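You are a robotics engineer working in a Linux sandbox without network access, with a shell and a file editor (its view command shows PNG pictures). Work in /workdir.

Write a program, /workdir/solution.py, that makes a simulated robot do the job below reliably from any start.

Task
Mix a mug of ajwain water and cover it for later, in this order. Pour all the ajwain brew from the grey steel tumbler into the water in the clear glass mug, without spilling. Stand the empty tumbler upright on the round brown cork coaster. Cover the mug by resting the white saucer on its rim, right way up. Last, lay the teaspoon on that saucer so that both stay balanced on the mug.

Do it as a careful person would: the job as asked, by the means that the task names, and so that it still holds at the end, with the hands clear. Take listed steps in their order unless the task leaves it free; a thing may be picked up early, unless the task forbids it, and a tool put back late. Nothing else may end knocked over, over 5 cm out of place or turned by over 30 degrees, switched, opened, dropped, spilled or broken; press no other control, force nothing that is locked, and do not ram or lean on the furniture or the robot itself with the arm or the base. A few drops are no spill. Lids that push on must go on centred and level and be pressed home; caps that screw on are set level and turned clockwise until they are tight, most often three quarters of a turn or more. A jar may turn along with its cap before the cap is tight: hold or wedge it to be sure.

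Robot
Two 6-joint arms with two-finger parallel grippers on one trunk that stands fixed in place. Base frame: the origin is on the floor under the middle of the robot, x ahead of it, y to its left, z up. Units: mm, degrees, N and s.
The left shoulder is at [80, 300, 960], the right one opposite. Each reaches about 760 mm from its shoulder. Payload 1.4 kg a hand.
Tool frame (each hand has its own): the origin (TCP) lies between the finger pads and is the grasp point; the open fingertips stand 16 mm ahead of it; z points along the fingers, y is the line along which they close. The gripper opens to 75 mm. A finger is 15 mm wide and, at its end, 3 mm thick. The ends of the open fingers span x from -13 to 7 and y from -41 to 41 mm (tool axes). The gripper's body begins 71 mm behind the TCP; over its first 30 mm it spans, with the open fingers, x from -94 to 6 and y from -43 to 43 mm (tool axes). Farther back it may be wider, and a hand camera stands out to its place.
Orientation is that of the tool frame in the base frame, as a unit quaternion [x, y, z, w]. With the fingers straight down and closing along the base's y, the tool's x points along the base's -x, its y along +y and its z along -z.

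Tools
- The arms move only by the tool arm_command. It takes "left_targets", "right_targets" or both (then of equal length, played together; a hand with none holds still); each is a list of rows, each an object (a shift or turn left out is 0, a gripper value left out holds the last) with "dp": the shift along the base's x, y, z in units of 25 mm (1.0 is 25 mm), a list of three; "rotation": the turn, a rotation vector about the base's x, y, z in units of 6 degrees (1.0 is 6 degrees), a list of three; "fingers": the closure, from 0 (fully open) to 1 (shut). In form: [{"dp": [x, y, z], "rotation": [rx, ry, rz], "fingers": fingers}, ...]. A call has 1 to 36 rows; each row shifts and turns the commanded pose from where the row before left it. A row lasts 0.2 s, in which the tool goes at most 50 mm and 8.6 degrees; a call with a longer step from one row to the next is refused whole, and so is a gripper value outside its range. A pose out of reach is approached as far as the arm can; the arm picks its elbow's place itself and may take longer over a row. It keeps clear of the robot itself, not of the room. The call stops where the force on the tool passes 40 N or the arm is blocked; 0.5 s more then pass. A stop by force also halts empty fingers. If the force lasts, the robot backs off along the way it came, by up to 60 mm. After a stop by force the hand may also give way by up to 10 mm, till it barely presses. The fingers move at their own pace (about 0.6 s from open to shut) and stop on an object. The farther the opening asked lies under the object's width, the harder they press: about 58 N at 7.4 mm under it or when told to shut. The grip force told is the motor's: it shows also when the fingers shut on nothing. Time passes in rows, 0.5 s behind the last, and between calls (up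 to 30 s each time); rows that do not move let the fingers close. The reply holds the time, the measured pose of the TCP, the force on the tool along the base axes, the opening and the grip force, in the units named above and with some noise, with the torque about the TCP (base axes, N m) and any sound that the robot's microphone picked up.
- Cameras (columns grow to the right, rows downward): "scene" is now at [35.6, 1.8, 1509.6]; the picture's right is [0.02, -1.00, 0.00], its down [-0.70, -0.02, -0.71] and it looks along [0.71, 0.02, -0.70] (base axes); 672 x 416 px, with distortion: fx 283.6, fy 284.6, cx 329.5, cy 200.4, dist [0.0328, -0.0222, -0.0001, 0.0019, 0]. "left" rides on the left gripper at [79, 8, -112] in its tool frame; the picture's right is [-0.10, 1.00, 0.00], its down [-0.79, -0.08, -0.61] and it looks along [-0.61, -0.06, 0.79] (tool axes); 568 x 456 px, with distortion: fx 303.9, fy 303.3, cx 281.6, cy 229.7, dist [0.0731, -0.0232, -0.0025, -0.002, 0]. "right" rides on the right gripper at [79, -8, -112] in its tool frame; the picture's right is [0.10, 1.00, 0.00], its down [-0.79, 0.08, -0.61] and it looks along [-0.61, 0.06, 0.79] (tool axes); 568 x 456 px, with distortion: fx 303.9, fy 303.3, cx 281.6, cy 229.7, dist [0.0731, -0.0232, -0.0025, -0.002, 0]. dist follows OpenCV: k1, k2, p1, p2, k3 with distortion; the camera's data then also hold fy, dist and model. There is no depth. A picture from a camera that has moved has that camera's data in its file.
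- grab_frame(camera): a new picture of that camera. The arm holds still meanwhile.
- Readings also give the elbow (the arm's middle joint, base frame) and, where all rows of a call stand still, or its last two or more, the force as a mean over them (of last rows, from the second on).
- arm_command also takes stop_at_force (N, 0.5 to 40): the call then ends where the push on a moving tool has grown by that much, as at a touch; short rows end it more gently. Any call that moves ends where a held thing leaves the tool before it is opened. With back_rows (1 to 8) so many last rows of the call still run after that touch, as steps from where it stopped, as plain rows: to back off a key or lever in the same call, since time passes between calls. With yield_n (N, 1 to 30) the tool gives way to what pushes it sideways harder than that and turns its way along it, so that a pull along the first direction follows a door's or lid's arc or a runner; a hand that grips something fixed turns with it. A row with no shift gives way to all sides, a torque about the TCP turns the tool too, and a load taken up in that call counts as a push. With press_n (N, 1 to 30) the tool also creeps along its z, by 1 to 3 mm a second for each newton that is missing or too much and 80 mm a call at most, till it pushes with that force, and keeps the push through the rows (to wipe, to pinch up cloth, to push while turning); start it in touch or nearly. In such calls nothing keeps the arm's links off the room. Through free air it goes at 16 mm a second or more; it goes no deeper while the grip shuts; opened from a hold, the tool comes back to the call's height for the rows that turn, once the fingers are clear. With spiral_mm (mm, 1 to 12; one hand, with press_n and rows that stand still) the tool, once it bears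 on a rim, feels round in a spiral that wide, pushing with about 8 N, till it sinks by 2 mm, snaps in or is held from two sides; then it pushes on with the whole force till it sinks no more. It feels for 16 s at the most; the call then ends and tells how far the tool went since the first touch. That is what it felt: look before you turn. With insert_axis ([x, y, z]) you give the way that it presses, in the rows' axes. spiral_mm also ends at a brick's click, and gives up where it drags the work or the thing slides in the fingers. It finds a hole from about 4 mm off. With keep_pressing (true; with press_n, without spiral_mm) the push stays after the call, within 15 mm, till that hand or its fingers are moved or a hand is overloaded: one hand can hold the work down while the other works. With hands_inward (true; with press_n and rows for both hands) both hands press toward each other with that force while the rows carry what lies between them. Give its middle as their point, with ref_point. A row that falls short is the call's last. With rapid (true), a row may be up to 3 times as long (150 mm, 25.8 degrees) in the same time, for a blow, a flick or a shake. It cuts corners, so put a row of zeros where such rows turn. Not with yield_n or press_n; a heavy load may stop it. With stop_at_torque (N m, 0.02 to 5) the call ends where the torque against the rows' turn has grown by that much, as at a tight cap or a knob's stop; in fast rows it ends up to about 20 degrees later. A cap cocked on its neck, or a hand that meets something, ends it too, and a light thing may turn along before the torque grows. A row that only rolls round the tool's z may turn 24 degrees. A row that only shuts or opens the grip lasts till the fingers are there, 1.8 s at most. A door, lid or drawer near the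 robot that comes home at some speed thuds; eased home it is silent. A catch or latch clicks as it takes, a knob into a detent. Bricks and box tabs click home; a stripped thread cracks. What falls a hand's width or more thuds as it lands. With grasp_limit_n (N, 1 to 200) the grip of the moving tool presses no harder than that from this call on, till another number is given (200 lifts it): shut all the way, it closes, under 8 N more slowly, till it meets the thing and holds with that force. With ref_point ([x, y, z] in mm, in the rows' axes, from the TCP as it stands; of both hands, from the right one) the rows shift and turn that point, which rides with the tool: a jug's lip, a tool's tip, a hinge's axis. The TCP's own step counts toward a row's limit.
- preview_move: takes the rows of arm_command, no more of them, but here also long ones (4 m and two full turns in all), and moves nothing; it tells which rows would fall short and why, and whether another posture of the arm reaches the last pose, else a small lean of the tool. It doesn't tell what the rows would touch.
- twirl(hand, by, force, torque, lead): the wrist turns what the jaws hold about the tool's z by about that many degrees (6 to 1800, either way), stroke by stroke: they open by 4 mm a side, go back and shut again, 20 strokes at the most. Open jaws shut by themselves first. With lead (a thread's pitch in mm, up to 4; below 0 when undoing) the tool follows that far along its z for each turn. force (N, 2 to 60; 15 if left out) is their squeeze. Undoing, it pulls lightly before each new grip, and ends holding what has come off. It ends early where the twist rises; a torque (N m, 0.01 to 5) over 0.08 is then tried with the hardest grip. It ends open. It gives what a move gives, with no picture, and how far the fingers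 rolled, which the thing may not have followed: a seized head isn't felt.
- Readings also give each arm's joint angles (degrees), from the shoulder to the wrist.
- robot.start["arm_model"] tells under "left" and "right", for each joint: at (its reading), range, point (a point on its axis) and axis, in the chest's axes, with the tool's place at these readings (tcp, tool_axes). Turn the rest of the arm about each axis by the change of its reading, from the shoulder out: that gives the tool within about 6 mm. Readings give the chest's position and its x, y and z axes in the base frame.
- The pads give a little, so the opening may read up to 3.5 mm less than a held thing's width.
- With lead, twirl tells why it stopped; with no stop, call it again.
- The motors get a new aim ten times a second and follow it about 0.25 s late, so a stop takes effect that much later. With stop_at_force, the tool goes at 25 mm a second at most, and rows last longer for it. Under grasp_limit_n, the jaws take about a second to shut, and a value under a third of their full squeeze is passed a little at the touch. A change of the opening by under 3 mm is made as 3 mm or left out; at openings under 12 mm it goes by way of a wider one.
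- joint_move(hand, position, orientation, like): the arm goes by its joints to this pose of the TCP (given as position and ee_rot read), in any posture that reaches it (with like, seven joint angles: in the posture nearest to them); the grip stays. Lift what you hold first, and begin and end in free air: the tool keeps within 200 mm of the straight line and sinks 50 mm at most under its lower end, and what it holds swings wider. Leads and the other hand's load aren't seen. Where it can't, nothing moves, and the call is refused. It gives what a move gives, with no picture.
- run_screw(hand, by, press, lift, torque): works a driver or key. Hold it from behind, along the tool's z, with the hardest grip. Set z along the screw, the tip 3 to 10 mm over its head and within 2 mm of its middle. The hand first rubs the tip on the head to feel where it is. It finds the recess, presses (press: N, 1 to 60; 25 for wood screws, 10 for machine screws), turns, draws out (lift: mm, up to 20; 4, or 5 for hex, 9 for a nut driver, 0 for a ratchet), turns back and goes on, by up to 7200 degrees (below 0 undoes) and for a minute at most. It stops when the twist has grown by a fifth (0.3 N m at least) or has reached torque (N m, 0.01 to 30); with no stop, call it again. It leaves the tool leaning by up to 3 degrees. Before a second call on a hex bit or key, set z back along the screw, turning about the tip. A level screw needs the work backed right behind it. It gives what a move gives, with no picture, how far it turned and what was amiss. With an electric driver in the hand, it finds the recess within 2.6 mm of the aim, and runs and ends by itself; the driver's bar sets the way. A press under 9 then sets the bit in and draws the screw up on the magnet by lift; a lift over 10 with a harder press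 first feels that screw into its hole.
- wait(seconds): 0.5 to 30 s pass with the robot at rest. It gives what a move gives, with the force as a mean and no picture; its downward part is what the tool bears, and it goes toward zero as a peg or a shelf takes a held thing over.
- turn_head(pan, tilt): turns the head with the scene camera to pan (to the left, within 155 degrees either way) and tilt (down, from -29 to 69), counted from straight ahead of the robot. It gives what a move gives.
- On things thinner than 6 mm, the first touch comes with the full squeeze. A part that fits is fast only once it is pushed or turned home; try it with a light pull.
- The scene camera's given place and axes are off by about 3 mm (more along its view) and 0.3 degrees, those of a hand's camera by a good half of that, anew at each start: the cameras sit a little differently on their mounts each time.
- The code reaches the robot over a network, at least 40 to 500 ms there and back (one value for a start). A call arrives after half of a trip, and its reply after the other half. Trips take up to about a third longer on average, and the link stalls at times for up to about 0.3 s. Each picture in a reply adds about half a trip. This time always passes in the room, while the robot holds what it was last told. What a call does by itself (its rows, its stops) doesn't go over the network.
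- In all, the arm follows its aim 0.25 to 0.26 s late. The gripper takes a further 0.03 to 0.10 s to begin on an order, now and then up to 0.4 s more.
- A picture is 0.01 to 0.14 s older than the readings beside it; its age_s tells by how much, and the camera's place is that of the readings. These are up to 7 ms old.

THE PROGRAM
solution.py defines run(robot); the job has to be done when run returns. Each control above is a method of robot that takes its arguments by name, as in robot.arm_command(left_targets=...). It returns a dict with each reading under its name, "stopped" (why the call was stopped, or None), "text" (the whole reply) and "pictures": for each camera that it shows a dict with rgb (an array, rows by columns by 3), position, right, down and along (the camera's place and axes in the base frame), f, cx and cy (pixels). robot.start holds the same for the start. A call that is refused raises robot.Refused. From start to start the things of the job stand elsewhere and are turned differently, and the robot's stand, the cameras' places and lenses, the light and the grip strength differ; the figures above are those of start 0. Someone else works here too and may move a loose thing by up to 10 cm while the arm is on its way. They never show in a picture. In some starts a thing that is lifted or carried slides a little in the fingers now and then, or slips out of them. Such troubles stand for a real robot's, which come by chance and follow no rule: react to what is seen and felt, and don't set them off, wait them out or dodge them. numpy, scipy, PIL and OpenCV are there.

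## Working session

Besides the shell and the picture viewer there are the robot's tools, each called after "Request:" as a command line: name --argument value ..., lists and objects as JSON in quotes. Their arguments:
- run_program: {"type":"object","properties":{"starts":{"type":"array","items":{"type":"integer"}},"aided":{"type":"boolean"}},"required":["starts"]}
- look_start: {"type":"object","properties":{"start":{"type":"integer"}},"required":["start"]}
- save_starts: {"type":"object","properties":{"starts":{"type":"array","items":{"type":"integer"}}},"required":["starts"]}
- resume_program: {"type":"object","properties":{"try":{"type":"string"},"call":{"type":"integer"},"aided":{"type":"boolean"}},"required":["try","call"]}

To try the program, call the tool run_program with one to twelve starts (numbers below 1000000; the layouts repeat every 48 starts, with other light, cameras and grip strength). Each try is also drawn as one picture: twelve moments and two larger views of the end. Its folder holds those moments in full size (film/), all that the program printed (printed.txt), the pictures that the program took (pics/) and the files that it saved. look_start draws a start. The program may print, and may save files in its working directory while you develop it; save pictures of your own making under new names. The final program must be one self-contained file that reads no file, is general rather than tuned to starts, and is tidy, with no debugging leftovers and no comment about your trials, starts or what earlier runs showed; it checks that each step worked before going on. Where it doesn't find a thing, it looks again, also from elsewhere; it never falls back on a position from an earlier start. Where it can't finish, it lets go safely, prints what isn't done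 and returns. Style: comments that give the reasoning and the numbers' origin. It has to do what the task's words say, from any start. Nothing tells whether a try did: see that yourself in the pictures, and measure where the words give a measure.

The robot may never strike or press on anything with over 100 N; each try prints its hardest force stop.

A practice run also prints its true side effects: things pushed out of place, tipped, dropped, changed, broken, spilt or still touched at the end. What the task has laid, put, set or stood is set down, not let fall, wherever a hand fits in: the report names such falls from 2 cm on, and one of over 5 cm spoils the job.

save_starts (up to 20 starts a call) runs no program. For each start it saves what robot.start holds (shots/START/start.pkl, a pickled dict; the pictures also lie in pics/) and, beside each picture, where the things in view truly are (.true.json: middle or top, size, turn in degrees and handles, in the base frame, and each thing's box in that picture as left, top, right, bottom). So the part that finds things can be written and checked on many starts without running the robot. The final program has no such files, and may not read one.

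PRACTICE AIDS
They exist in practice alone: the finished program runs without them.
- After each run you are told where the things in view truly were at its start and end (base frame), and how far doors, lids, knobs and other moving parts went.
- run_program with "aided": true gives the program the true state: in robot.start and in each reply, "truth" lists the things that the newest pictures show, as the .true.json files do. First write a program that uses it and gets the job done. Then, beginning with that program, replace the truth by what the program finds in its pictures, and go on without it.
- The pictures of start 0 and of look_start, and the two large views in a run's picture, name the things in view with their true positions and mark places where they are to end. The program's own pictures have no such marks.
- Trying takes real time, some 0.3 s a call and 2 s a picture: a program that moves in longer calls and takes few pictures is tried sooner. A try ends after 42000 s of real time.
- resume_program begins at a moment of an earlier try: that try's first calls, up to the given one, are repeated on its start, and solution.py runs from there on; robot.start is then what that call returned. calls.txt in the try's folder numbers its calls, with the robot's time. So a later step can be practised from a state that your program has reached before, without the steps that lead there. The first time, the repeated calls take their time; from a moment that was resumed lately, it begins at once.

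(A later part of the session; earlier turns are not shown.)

View /workdir/dev/t.png

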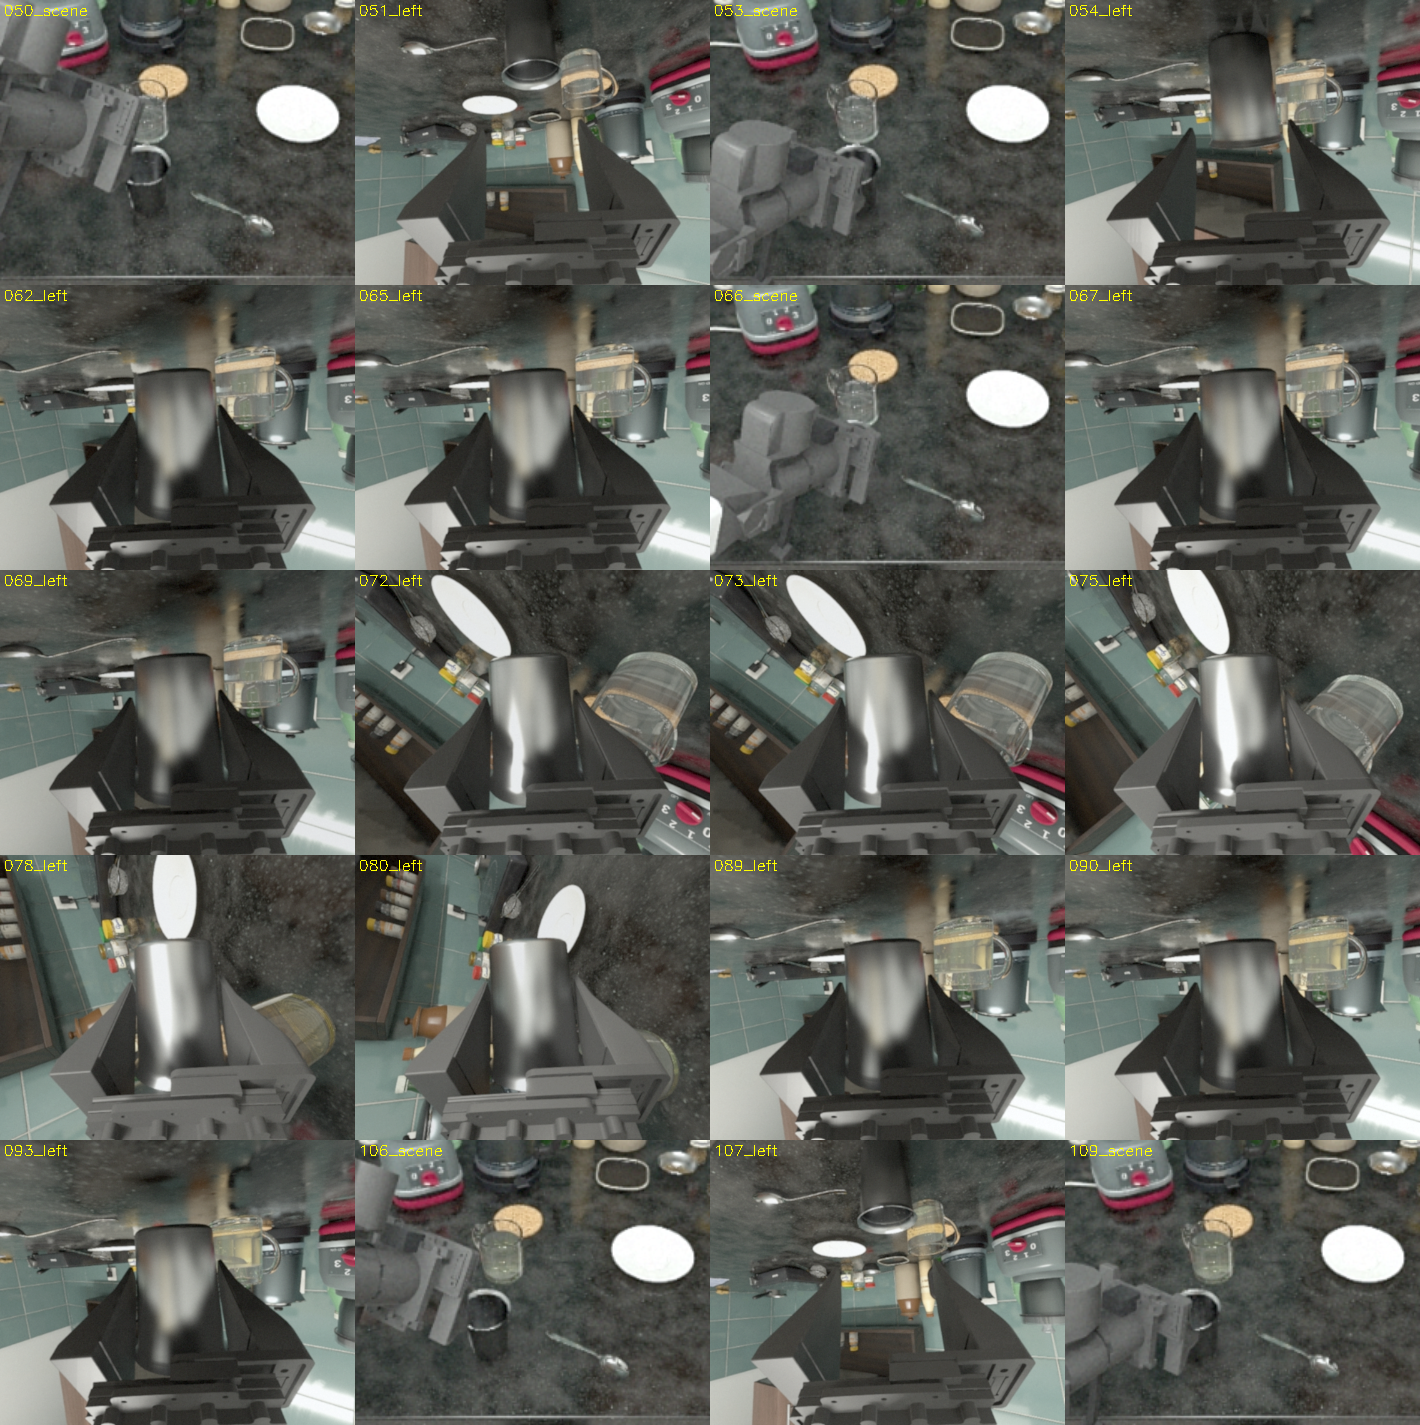

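```bash
cd /workdir/runs/057_start366; python - <<'E'
import cv2, numpy as np, json
names=['106_scene','109_scene','110_left','115_left','119_left','120_scene','121_left','134_scene','135_scene','138_scene','142_scene','150_scene','153_left','155_left','161_scene','163_scene','165_scene','169_scene','188_scene','199_scene']
ims=[]
for n in names:
    im=cv2.imread(f'pics/{n}.png')
    if 'scene' in n:
        im=im[100:290,200:437]
    im=cv2.resize(im,(355,285))
    im=np.clip((im/255.)**0.7*255,0,255).astype(np.uint8)
    cv2.putText(im,n,(3,15),0,0.5,(0,255,255),1)
    ims.append(im)
rows=[np.hstack(ims[i:i+4]) for i in range(0,20,4)]
cv2.imwrite('/workdir/dev/t.png',np.vstack(rows))
E
sed -n 125,175p calls.txt | tr '\n' ';'; sed -n 485,727p /workdir/src/p4.py
```

```text
125 398.2 s arm_command;126 398.3 s grab_frame;127 398.5 s grab_frame;128 398.9 s grab_frame;129 405.0 s arm_command;130 405.1 s grab_frame;131 409.6 s arm_command;132 409.7 s grab_frame;133 415.9 s arm_command;134 419.9 s arm_command;135 425.2 s arm_command;136 430.4 s arm_command;137 430.5 s grab_frame;138 431.8 s turn_head;139 431.9 s grab_frame;140 433.8 s turn_head;141 433.9 s grab_frame;142 436.0 s turn_head;143 436.1 s grab_frame;144 438.0 s turn_head;145 438.1 s grab_frame;146 439.9 s turn_head;147 444.2 s arm_command;148 444.3 s grab_frame;149 447.9 s arm_command;150 447.9 s grab_frame;151 453.1 s arm_command;152 453.2 s grab_frame;153 457.1 s arm_command;154 457.1 s grab_frame;155 461.6 s arm_command;156 461.7 s grab_frame;157 468.2 s arm_command;158 468.3 s grab_frame;159 472.9 s arm_command;160 478.5 s arm_command;161 483.9 s arm_command;162 483.9 s grab_frame;163 484.2 s grab_frame;164 484.5 s grab_frame;165 487.2 s arm_command;166 488.8 s arm_command;167 490.2 s arm_command;168 491.9 s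 arm_command;169 493.1 s arm_command;170 494.3 s arm_command;171 497.1 s arm_command;172 502.1 s arm_command;173 506.9 s arm_command;174 506.9 s grab_frame;175 507.2 s grab_frame;            if name != arm.held:
                self.world.check(picture, name)
        return share

    def tool_for(self, arm, poses):
        """Where the tool must be for the held thing to have these poses."""
        return poses @ inverse(self.world.grip(arm.held))

    def hover(self, arm, goal):
        """Carries the held thing to the start of a goal. Tells whether it still sits about as it did."""
        seat = self.world.grip(arm.held)
        arm.travel(self.tool_for(arm, goal[0]), 20)
        self.check_grip(arm)
        return length(step_of(self.world.grip(arm.held) @ inverse(seat))) < 15

    def confirm(self, arm, goals):
        """Plans afresh with all that is known now. Gives the goal if the hand is close to its start."""
        goal = self.plan_held(arm, goals)[2]
        if goal is not None and strides(np.stack([arm.pose, self.tool_for(arm, goal[0])]))[0] < 45:
            arm.line(self.tool_for(arm, goal[0]))
            return goal

    def bring(self, name, goals, base=None, later=None):
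        """Carries a thing to the start of one of the goals, which may be at another thing, its base. Gives
        the arm and that goal."""
        for _ in range(TRIES):
            arm, goal = self.fetch(name, goals, later)
            if self.hover(arm, goal) and (not base or self.in_place(base, arm)):
                if (goal := self.confirm(arm, goals)) is not None:
                    return arm, goal
        raise Trouble(f"the {name} or its place keeps shifting")

    def put(self, name, goals, base=None):
        arm, goal = self.bring(name, goals, base)
        self.set_down(arm, goal[-1])

    def renew_grip(self, arm):
        """Between flat pads the round tumbler is only safe while the fingertips are past its axis. If it has slid
        farther out, or hangs askew by its lip, or the opening tells of a slide that no picture explains, it is
        set down to be taken afresh. Tells whether it was."""
        world = self.world
        tool = inverse(world.grip("tumbler"))
        past_axis = place(tool @ shift(0, 0, 16))[:2] @ tool[:2, 2] / length(tool[:2, 2])
        askew = abs(tool[2, 1]) > 0.08               # with both pads on its wall it is within 3 degrees of square
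        adrift = world.lost and abs(arm.opening - world.last_opening) > 0.6
        if past_axis > 1 and not (askew or adrift) or self.regrips >= 3:     # it may be that no better grip reaches
            return False
        self.regrips += 1
        self.put("tumbler", self.aside("tumbler"))
        return True

    def let_go(self, arm, name):
        arm.fingers(JAWS[name])
        start = arm.pose
        if name == "tumbler":                        # its lip is wider than the open fingers: out before up
            arm.line(start @ shift(0, 0, -30))
        arm.line(start @ WITHDRAW[name])

    def set_down(self, arm, pose):
        """Lowers the held thing until it rests, lets go and withdraws."""
        name, tool = arm.held, self.tool_for(arm, pose)
        posture, height = arm.solve(tool)[0], place(tool)[2]
        if name == "teaspoon":                       # a nearly straight arm wavers in height, and could press on it
            height += np.interp(posture[2], [20, 35], [5, 0])
        above = arm.poses(arm.swung(posture, height + 16))
        arm.line(above)
        arm.settle(above, 3.5, leeway=6)
        arm.lower(height + 6)                        # this step takes up the joint's friction, the next is exact
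        arm.lower(height - 2)
        if name == "tumbler":
            self.bottom_out(arm, tool)
        self.world.release(name)
        arm.follow(arm.posture, 4)                   # the arm stops bearing the weight
        self.let_go(arm, name)

    def bottom_out(self, arm, tool):
        """Makes sure that the tumbler is down. Let go from higher up, it would hang in the open fingers
        by its lip. If it is not, the hand camera is likely on the worktop: the next try keeps that higher."""
        for _ in range(2):
            if place(arm.pose)[2] > place(tool)[2] + 4:
                arm.lower(place(tool)[2] - 2)
        if place(arm.pose)[2] > place(tool)[2] + 8:
            arm.headroom += 4
            arm.line(shift(0, 0, 25) @ tool)
            raise Trouble("the tumbler does not come down")

    def clear_hands(self):
        """After a slip or a stop: empty hands open, back out the way they point, and park."""
        for arm in self.arms.values():
            if not arm.held and place(arm.pose)[0] > 280:
                arm.fingers(max(arm.opening, JAWS["teaspoon"]))
                arm.line(shift(0, 0, 15) @ arm.pose @ shift(0, 0, -55))
        self.park()

    def give_up(self):
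        """Stands whatever is still held on a free spot of the worktop, and takes the hands away."""
        for arm in self.arms.values():
            if arm.held:
                goal = self.plan_held(arm, self.aside(arm.held))[2]
                if goal is None:
                    raise Trouble(f"no free spot for the {arm.held}, which the {arm.hand} hand still holds")
                self.hover(arm, goal)
                self.set_down(arm, goal[-1])
        self.clear_hands()

    # ------------------------------------------------------------ the steps

    def pour(self):
        """Tips the tumbler out over the mug, following it in the fingers as it goes."""
        world = self.world
        if not world.holder["tumbler"]:
            self.search("tumbler")
        arm, goal = self.bring("tumbler", self.over_mug, "mug", self.on_coaster)
        if self.renew_grip(arm):
            return self.pour()
        plain_water = self.plain_water.setdefault(arm.hand, world.water_colour(self.picture(arm.hand)))
        mug = place(world.pose("mug"))

        def move(poses, pace):
            arm.follow(arm.solve(self.tool_for(arm, poses))[0], pace)

        try:
            move(goal[:6], 14)                       # to 45 degrees, where nothing runs yet
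            self.look(arm.hand, ["mug"])
            if length(place(world.pose("mug")) - mug) > 15:
                raise Trouble("the mug has been moved")
            for stretch in (goal[6:8], goal[8:11], goal[11:], goal[-1:]):
                self.check_grip(arm)
                world.load[arm.hand] = np.interp(lean(stretch[-1]), [60, 95], [self.weight["tumbler"], EMPTY_TUMBLER])
                move(stretch, 5)
            self.robot.wait(seconds=3)               # the last of it drains
            self.weight["tumbler"] = EMPTY_TUMBLER
            self.pours += lean(world.pose("tumbler")) > 97
        finally:
            if arm.held:                             # back the same way, so that drips still land in the mug
                move(goal[lean(goal) < lean(world.pose("tumbler")) + 1][::-1], 12)
        self.check_grip(arm)
        # The brew tints the water. A tumbler that has been upended over the mug twice is empty anyway.
        tint = length(world.water_colour(self.picture(arm.hand)) - plain_water)
        if self.pours < (2 if tint < 0.025 else 1):
            raise Trouble("the brew has not been seen to go into the mug")

    def rests_on(self, name, base):
        """Looks where a thing is, with the hands out of the way. Tells whether it sits well on its base."""
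        world = self.world
        if name == "teaspoon" and length(world.offset(name, base)) < CENTRED[name]:
            self.search(base)
            if world.dark_share(self.picture("scene")) > 0.02:       # it covers a twentieth of the dish
                return True
        self.search(name)
        return length(world.offset(name, base)) < CENTRED[name] and name != "teaspoon"

    def put_on(self, name, goals, base):
        if self.world.holder[name] or not self.rests_on(name, base):
            self.put(name, goals, base)
            if not self.rests_on(name, base):
                raise Trouble(f"the {name} does not sit well on the {base}")

    def stand_tumbler(self):
        """Stands it on the coaster. While its foot may overhang, it is pushed farther on or else set down anew."""
        world = self.world
        if world.holder["tumbler"]:
            self.renew_grip(self.arms[world.holder["tumbler"]])
        self.put_on("tumbler", self.on_coaster, "coaster")
        # The foot's radius is 24 mm less than the coaster's. Once the mug is covered, it is left alone if it can be.
        for _ in range(3):
            if length(world.offset("tumbler", "coaster")) > (30 if self.covered() else 17):
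                if not self.push_tumbler():
                    if self.choose("tumbler", self.holds("tumbler", self.on_coaster))[0] > RELAY:
                        break
                    self.put("tumbler", self.on_coaster, "coaster")
                self.put_on("tumbler", self.on_coaster, "coaster")
        if length(world.offset("tumbler", "coaster")) > 44:
            self.put("tumbler", self.on_coaster, "coaster")
            raise Trouble("the tumbler was half off the coaster")

    def push_tumbler(self):
        """Pushes it toward the coaster's middle. The fingertips need not get round it for that, and so reach
        some 30 mm farther; a longer stroke than 25 mm could tip it over. Tells whether an arm reached."""
        world = self.world
        offset = world.offset("tumbler", "coaster")
        swing, height, pitch, push = grid(np.arange(-30, 31, 6), [30, 40, 50, 60], np.arange(12, 31, 2),
                                          [10, 15, 20, 25])
        start = at(world.pose("tumbler")) @ turn("z", bearing(-offset))
        tips = turn("z", swing) @ shift(-26.5, 0, height) @ aim(0, pitch) @ shift(0, 0, -16)
        ways = np.stack([start @ shift(-24) @ tips, start @ shift(push) @ tips], 1)
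        cost = np.abs(swing) / 3 + height / 3 + 3 * np.abs(min(length(offset), 25) - push)
        arm, index = self.plan_stroke(ways, cost, ["tumbler", "coaster"])
        if index is not None:
            arm.fingers(FORK)
            arm.travel(ways[index, 0], 20)
            arm.settle(ways[index, 0], 3)
            arm.line(ways[index, 1], 4)
            arm.line(ways[index, 0])
            world.stand("tumbler", start @ shift(push[index], 0, COUNTER + SEATS["coaster"][1] - place(start)[2]))
        return index is not None

    def covered(self):
        """Whether the saucer was on the mug when last seen."""
        return not self.world.holder["saucer"] and length(self.world.offset("saucer", "mug")) < SEATS["mug"][0]

    def cover_mug(self):
        """The saucer will overhang the mug. If the teaspoon would then be hard to get at, it is moved first,
        unless it is the saucer in its present place that blocks it."""
        world = self.world
        if not world.holder["saucer"] and not self.covered():
            free_now = self.can_take("teaspoon")
            now, world.anchor["saucer"] = world.anchor["saucer"], world.pose("mug") @ shift(0, 0, SEATS["mug"][1])
            holds = self.holds("teaspoon", self.on_saucer)
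            hard = self.choose("teaspoon", holds)[0] > holds[0][0] + RELAY
            move = world.holder["teaspoon"] or hard and (free_now or not self.can_take("teaspoon"))
            aside = move and self.aside("teaspoon", *holds[0][1:])
            world.anchor["saucer"] = now
            if move:
                self.put("teaspoon", aside)
        self.put_on("saucer", self.on_mug, "mug")

    def lay_teaspoon(self):
        """Lays it on the saucer. Should it have got in under the saucer's rim, the mug is uncovered for it."""
        world = self.world
        if (self.covered() and place(world.pose("teaspoon"))[2] < COUNTER + 5 and not world.holder["teaspoon"]
                and length(world.offset("teaspoon", "mug")) < 160 and not self.can_take("teaspoon")):
            self.put("saucer", self.aside("saucer"))
        if not self.covered():
            self.cover_mug()
        self.put_on("teaspoon", self.on_saucer, "saucer")

    def insist(self, step):
        """Carries out a step; after trouble it clears the hands and starts that step afresh."""
        for attempt in range(ATTEMPTS):
            try:
                if attempt:
                    self.clear_hands()
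                for arm in self.arms.values():       # trouble that keeps coming may stem from misjudged errors
                    if attempt % 3 == 2 and step != self.survey and not arm.held:
                        self.calibrate(arm)
                return step()
            except Trouble as trouble:
                print(f"Trouble: {trouble}.")
        raise Trouble(f"{ATTEMPTS} attempts have failed")


def run(robot):
```

View /workdir/dev/t.png

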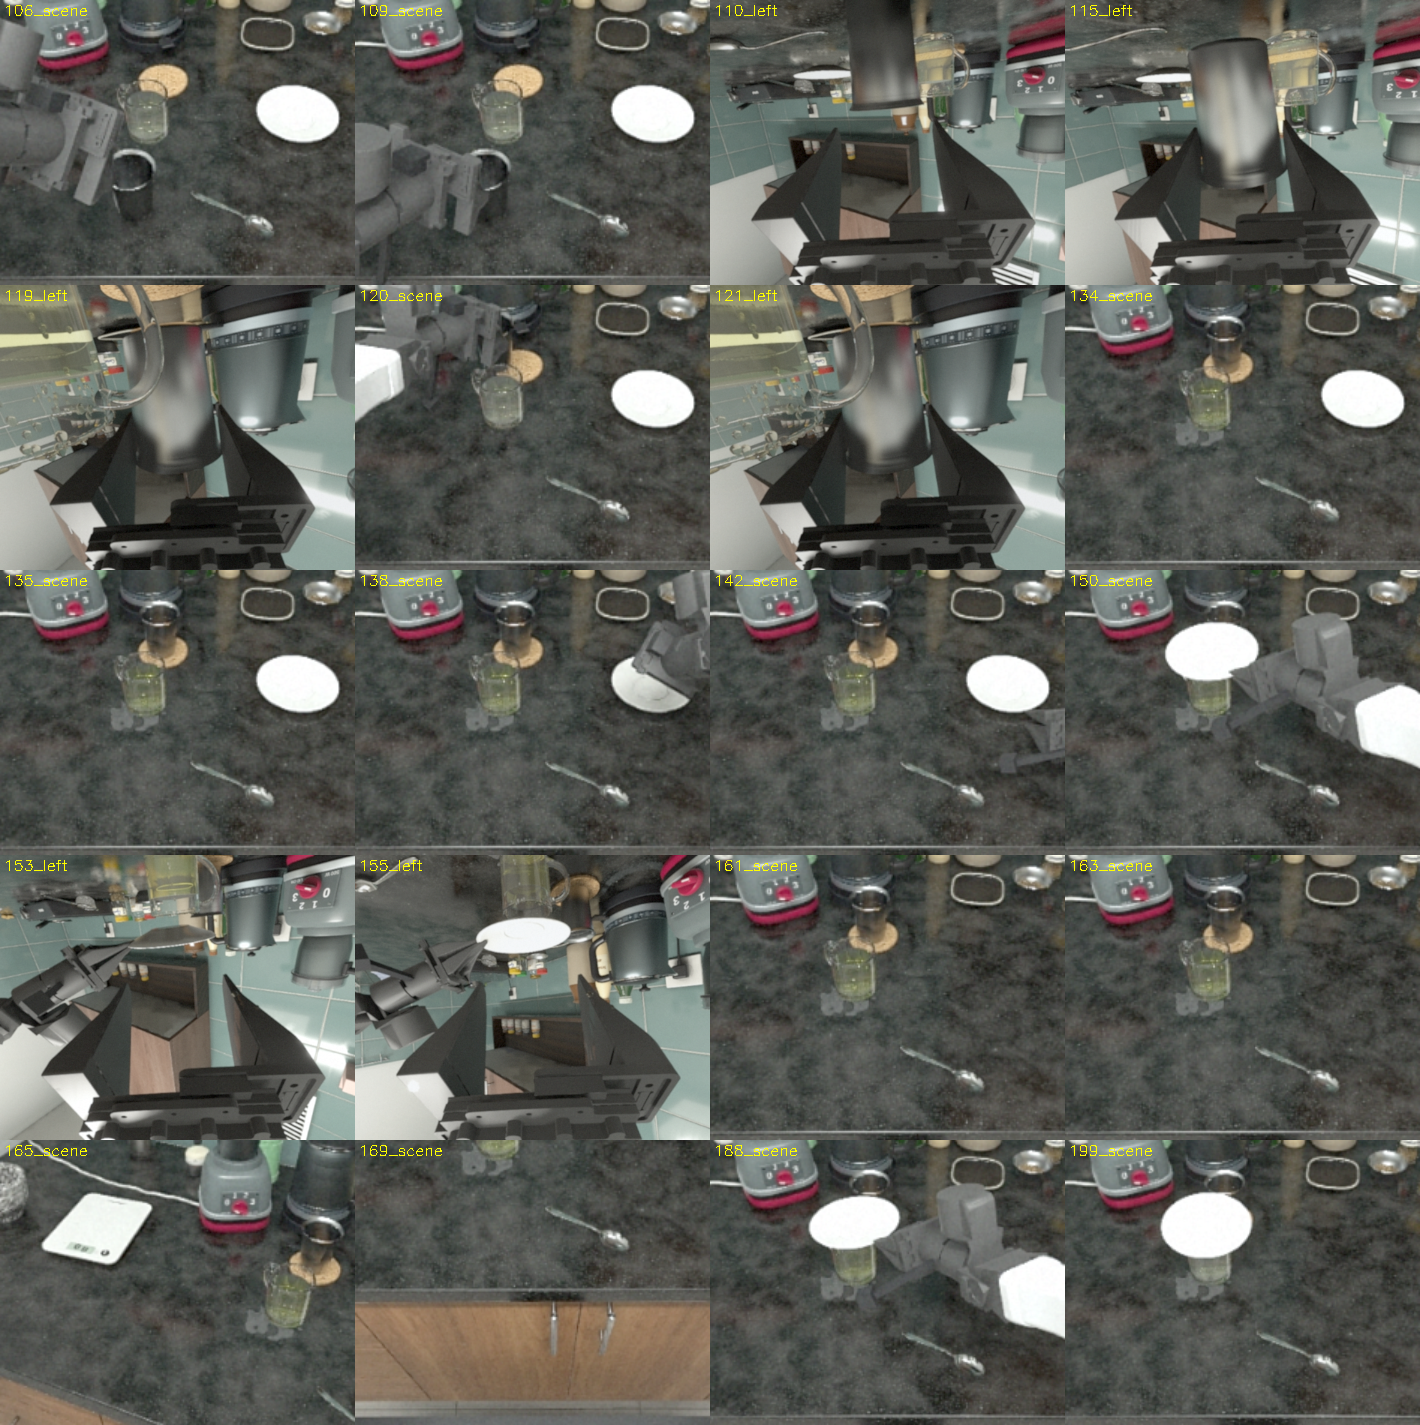

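```bash
cd /workdir/runs/057_start366; for n in 115_left 119_left 121_left; do cat pics/$n.json | cut -c1-160; echo; done; python - <<'E'
import cv2, numpy as np
a=cv2.imread('pics/119_left.png')[::-1,::-1]; b=cv2.imread('pics/121_left.png')[::-1,::-1]
c=cv2.resize(cv2.imread('pics/120_scene.png')[100:214,230:372],(568,456),interpolation=cv2.INTER_CUBIC)
d=cv2.resize(cv2.imread('film/05_325s.png'),(672,416))[100:214,230:372]
d=cv2.resize(d,(568,456),interpolation=cv2.INTER_CUBIC)
im=np.vstack([np.hstack([a,b]),np.hstack([c,d])])
cv2.imwrite('/workdir/dev/t.png',np.clip((im/255.)**0.7*255,0,255).astype(np.uint8))
E
cat /workdir/src/p3.py
```

```text
{"position": [330.4, 164.1, 987.5], "right": [0.5225, 0.8516, 0.0437], "down": [-0.2442, 0.1004, 0.9645], "along": [0.817, -0.5146, 0.2604], "f": 303.9, "cx": 2

{"position": [597.4, 191.1, 980.8], "right": [0.6097, 0.7848, 0.1109], "down": [-0.3657, 0.1543, 0.9179], "along": [0.7033, -0.6002, 0.3811], "f": 303.9, "cx": 

{"position": [597.4, 191.1, 980.8], "right": [0.6096, 0.7849, 0.1109], "down": [-0.3656, 0.1542, 0.918], "along": [0.7034, -0.6001, 0.381], "f": 303.9, "cx": 28



# ---------------------------------------------------------------- moving an arm

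def mesh(*counts):
    """Weights that turn the eight corners of a block into a lattice of points through it."""
    weights = np.ones((1, 1))
    for count in counts:
        share = np.linspace(0, 1, count)
        weights = np.kron(weights, np.column_stack([1 - share, share]))
    return weights


def between(first, last, count):
    """Poses on the straight way from one to another, turning evenly."""
    step = step_of(inverse(first) @ last)
    return first @ nudge(np.linspace(0, 1, count)[:, None] * step)


def strides(poses):
    """The length of each step of a path; a degree counts as 4 mm."""
    steps = step_of(inverse(poses[:-1]) @ poses[1:])
    return np.maximum(length(steps[:, :3]), 4 * length(steps[:, 3:]))


class Arm:
    """Moves one arm to true poses: past its joints' errors and friction, and clear of the things."""

    STICTION = np.array([0.25, 0.7, 0.5, 0.45, 0.25, 0.25])    # how far a joint's aim must lead it
    SOFTNESS = np.array([0.72, 0.72, 0.72, 5.7, 5.7, 5.7])     # degrees that a joint gives per N m
    LATTICE = mesh(4, 4, 3)
    # The saucer's thin rim would pass between the lattice's points, and on the mug a touch knocks it off.
    KEEP_OUT = {"saucer": [(0, 85, -15, 20)]}

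    def __init__(self, robot, world, hand):
        self.robot, self.world, self.hand = robot, world, hand
        self.chain = world.chain[hand]
        self.command = None                          # rows are steps from this pose
        self.bearing = np.zeros(6)                   # the part of its lead that holds up the load
        self.headroom = -2.0                         # least gap to the worktop: the blocks are a little large
        self.sync()

    @property
    def posture(self):
        return self.world.posture[self.hand]

    @property
    def pose(self):
        return self.world.tool(self.hand)

    @property
    def opening(self):
        return self.world.opening[self.hand]

    @property
    def held(self):
        return next((name for name, holder in self.world.holder.items() if holder == self.hand), None)

    def heading(self, pose):
        """The direction from the shoulder to a pose."""
        return bearing(place(pose) - self.chain.base)

    def solve(self, poses):
        return self.chain.true_posture(poses, self.world.part(self.hand), self.world.load[self.hand])

    def poses(self, postures):
        return self.chain.true_pose(postures, self.world.part(self.hand), self.world.load[self.hand])

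    def droop(self, posture):
        """How far the held thing's weight pulls the joints from their aim."""
        if not self.held:
            return np.zeros(6)
        frames = np.array(self.chain.frames(posture))
        middle = place(frames[6] @ self.world.grip(self.held) @ shift(0, 0, 0.4 * HEIGHT[self.held]))
        axes = frames[range(6), :3, [2, 1, 1, 1, 2, 0]]
        torques = np.cross(middle - place(frames[:6]), [0, 0, -self.world.load[self.hand] / 1000])
        return self.SOFTNESS * (torques * axes).sum(1)

    def lead(self):
        """How far the joints' aim lies beyond them, other than for the load."""
        return self.chain.solve(self.command)[0] - self.posture - self.bearing

    def sync(self):
        """A move on the spot, which makes the robot agree on the commanded pose."""
        self.command = self.chain.frames(self.posture + self.bearing)[-1]
        with contextlib.suppress(self.robot.Refused):
            self.world.read(self.robot.joint_move(
                hand=self.hand, position=place(self.command).tolist(), like=self.world.joints[self.hand],
                orientation=Rotation.from_matrix(self.command[:3, :3]).as_quat().tolist()))

    def check_aim(self):
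        """In free air, a lead beyond what friction explains means that the robot holds another aim."""
        if not self.held and np.abs(self.lead()).max() > 2.5:
            self.sync()

    def send(self, rows, **options):
        try:
            reply = self.robot.arm_command(**{self.hand + "_targets": rows}, **options)
        except self.robot.Refused as refusal:
            self.sync()
            raise Trouble(f"the {self.hand} arm refused a move ({refusal})") from None
        self.world.read(reply)
        if reply["stopped"]:                         # the rest of the rows was not played
            self.bearing = np.zeros(6)
            self.sync()
        name = self.held
        shut = name == "tumbler" and self.opening < LEAST_WIDTH[name]
        if shut or name and "left the tool" in (reply["stopped"] or ""):
            self.world.release(name)
            raise Trouble(f"the {name} slipped out of the fingers")
        if reply["stopped"]:
            raise Trouble(f"the {self.hand} arm was stopped ({reply['stopped']})")

    def fingers(self, opening, **options):
        self.send([{"fingers": max(1 - opening / OPEN, 0)}] * 2, **options)

    def follow(self, path, pace):
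        """Runs along postures at up to pace mm a row, easing in and out. A joint sticks until its aim
        leads it by a certain angle, so that lead is added in the direction in which it is to go."""
        path = np.vstack([self.posture, np.clip(path, self.chain.low, self.chain.high)])
        swings = 3 * np.abs(np.diff(path, axis=0)).max(1)            # a nearly straight arm folds fast, and overshoots
        along = np.r_[0, np.cumsum(np.maximum(strides(self.chain.frames(path)[-1]), swings) + 1e-6)]
        calls = int(along[-1] / (20 * pace)) + 1
        for start, end in itertools.pairwise(np.linspace(0, along[-1], calls + 1)):
            count = int(1.6 * (end - start) / pace) + 2
            stations = start + (end - start) * (1 - np.cos(np.linspace(0, np.pi, count + 1))) / 2
            postures = np.column_stack([np.interp(stations, along, joint) for joint in path.T])
            # The robot's aim wanders by a millimetre, which is degrees to a nearly straight elbow. So a lead beyond
            # what friction explains is not taken back on a turn, but fades within a few seconds as the aim does.
            lead = np.clip(self.lead(), -self.STICTION, self.STICTION)
            wander, rows = self.lead() - lead, []
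            for before, posture in itertools.pairwise(postures):
                lead += 4 * self.STICTION * (posture - before)       # reversed over half a degree
                lead, wander = np.clip(lead, -self.STICTION, self.STICTION), 0.92 * wander
                self.bearing = -self.droop(posture)
                step = step_of(inverse(self.command) @ self.chain.frames(posture + lead + wander + self.bearing)[-1])
                step /= max(1, length(step[:3]) / 48, length(step[3:]) / 8.4)    # a row's limits; the next catches up
                dp, rotation = step.reshape(2, 3) @ self.command[:3, :3].T
                rows.append({"dp": (dp / 25).tolist(), "rotation": (rotation / 6).tolist()})
                self.command = self.command @ nudge(step)
            self.send(rows + [{"dp": [0, 0, 0]}])

    def line(self, pose, pace=8):
        self.follow(self.solve(between(self.pose, pose, 12))[0][1:], pace)

    def settle(self, pose, within, leeway=0):
        """Works off what friction has left of the way to a pose, as far as the joints' limits allow. The tool
        may stay above or below it by the leeway."""
        exact, height = np.clip(self.solve(pose)[0], self.chain.low, self.chain.high), place(pose)[2]
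        for _ in range(5):
            goal = self.swung(exact, np.clip(place(self.pose)[2], height - leeway, height + leeway))
            if strides(self.poses(np.stack([self.posture, goal])))[0] < within:
                break
            self.follow(goal, 8)

    def swung(self, posture, height):
        """The posture in which the shoulder alone has taken the tool to this height. The tool works about
        level with the shoulder, so it moves nearly upright."""
        tool = place(self.poses(posture))
        return posture + np.degrees((tool[2] - height) / length((tool - self.chain.base)[:2])) * np.eye(6)[1]

    def lower(self, height):
        """Brings the tool down by the shoulder alone. On a straight way the elbow may have to turn back,
        and then it overshoots by up to a centimetre."""
        if place(self.pose)[2] > height + 1.5:
            self.follow(self.swung(self.posture, height), 4)

    # ------------------------------------------------------------ keeping clear

    def other_arm(self):
        """Points that fill the other arm and what it holds, ready for asking distances."""
        world, hand = self.world, "right" if self.hand == "left" else "left"
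        points = [(mesh(6, 4, 4) @ world.body(hand, world.posture[hand], world.opening[hand])).reshape(-1, 3)]
        points += [carry(world.pose(name), hull(name)) for name in world.anchor if world.holder[name] == hand]
        return KDTree(np.vstack(points))

    def gaps(self, postures, other_arm=None, opening=None, grip=None, skip=()):
        """For each posture, how far the arm with what it holds is from the worktop (first), from where
        the mug's handle may be (second), and from each thing and the other arm."""
        world = self.world
        corners = world.body(self.hand, postures, self.opening if opening is None else opening)
        points = (self.LATTICE @ corners).reshape(len(postures), -1, 3)
        name, in_hand = grip or (self.held, self.held and world.grip(self.held))
        if name and name not in skip:
            points = np.concatenate([points, carry(self.poses(postures) @ in_hand, hull(name))], 1)
        far = np.full(points.shape[:2], 100.0)
        short = np.minimum(world.edge - 25 - points[..., 0], points[..., 2] - COUNTER + 50)    # over the doors' handles
        gaps = [np.maximum(points[..., 2] - COUNTER, short),
                world.gap("mug", points, [(0, 70, 0, 78)]) if "mug" in world.anchor else far,
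                other_arm.query(points[:, ::5], distance_upper_bound=150)[0] - 50 if other_arm else far]
        gaps += [world.gap(other, points, self.KEEP_OUT.get(other)) for other in world.anchor
                 if other not in (name, *skip)]
        return np.stack([gap.min(1) for gap in gaps], 1)

    def travel(self, pose, pace=30):
        """Goes to a pose, if need be by way of points above, behind or beside both ends."""
        ends = np.stack([self.pose, pose])
        goal, slack = self.solve(pose)
        if slack < -3:
            raise Trouble(f"the {self.hand} arm does not reach that far")
        other_arm = self.other_arm()
        end_gaps = self.gaps(np.stack([self.posture, goal]), other_arm)

        def leg(corners, margin, nearest):
            """The postures on the way along some poses, or None if it is not clear."""
            counts = (strides(np.stack(corners)) / 15).astype(int) + 2
            poses = np.vstack([between(*pair, count) for pair, count in zip(itertools.pairwise(corners), counts)])
            postures, slack = self.solve(poses)
            if not self.held:                        # only what is held must stay level
                postures, slack = np.linspace(postures[0], postures[-1], len(poses)), slack[[0, -1]]
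            if slack.min() < -4 or place(poses)[:, 0].min() < nearest:
                return None
            # Close to its ends a way may be as tight as they are.
            away = length(place(self.poses(postures))[:, None] - place(ends))
            need = np.minimum(margin, (end_gaps + 0.01 * margin * away[..., None] - 2).min(1))
            return postures if (self.gaps(postures, other_arm) > need).all() else None

        def detour(pair):
            return strides(np.vstack([pair[0][0], pair[1][0][::-1]])).sum()

        steps = [shift([0, -back], 0, [0, up]) for back in (0, 25, 50, 110, 200) for up in (0, 40, 90, 140, 190)]
        # What is carried stays well over the worktop if it can, so that it would not fall to the floor.
        inside = min(*place(ends)[:, 0], self.world.edge + 150)
        demands = [(25, inside - 35), (12, inside - 35)] if self.held else []
        if self.held == "teaspoon":                  # it lies near the edge: round the saucer rather by the side
            demands = [(25, inside - 10), (12, inside - 10), *demands]
            steps += [shift([0, -back, -back], [0, side, side], [0, 0, up])
                      for back in (0, 25) for side in (45, -45, 90, -90) for up in (90, 140)]
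        for demand in demands + [(25, -np.inf), (12, -np.inf), (3, -np.inf)]:
            ways = []
            for end in ends:
                exits = [turn("z", self.heading(end)) @ step @ turn("z", -self.heading(end)) @ end for step in steps]
                ways.append([(way, postures) for way in exits if (postures := leg(way, *demand)) is not None])
            for (first, out), (last, back_in) in sorted(itertools.product(*ways), key=detour):
                across = leg([first[-1], last[-1]], *demand)
                if across is not None:
                    self.check_aim()
                    self.follow(np.vstack([out, across, back_in[::-1]]), pace)
                    return self.check_aim()
        raise Trouble(f"no free way for the {self.hand} arm")

    def best(self, poses, cost, room=30, extra=None, **how):
        """The cheapest of many sequences of poses that the arm can follow clear of the things: its cost
        (infinite if there is none) and index. Too little room, or a joint near its limit, adds to the cost."""
        postures, slack = self.solve(poses)
        slack = slack.min(1)
        cost = np.where(slack > 0.3, cost + 2 * np.maximum(10 - slack, 0) + 0.1 * np.maximum(40 - slack, 0), np.inf)
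        cost += 6 * np.maximum(21 - postures[..., 2].min(1), 0)      # there the elbow's friction can read as 40 N
        winner, lowest = None, np.inf
        for index in np.argsort(cost):
            if cost[index] >= lowest:
                break
            gaps = self.gaps(postures[index], **how)
            total = cost[index] + 3 * max(room - gaps[:, 1:].min(), 0) + 15 * max(3 - gaps[:, 1].min(), 0)
            total += extra(poses[index]) if extra else 0
            if gaps[:, 0].min() > self.headroom and gaps[:, 2:].min() > 0.15 * room and total < lowest:
                winner, lowest = index, total
        return lowest, winner
```

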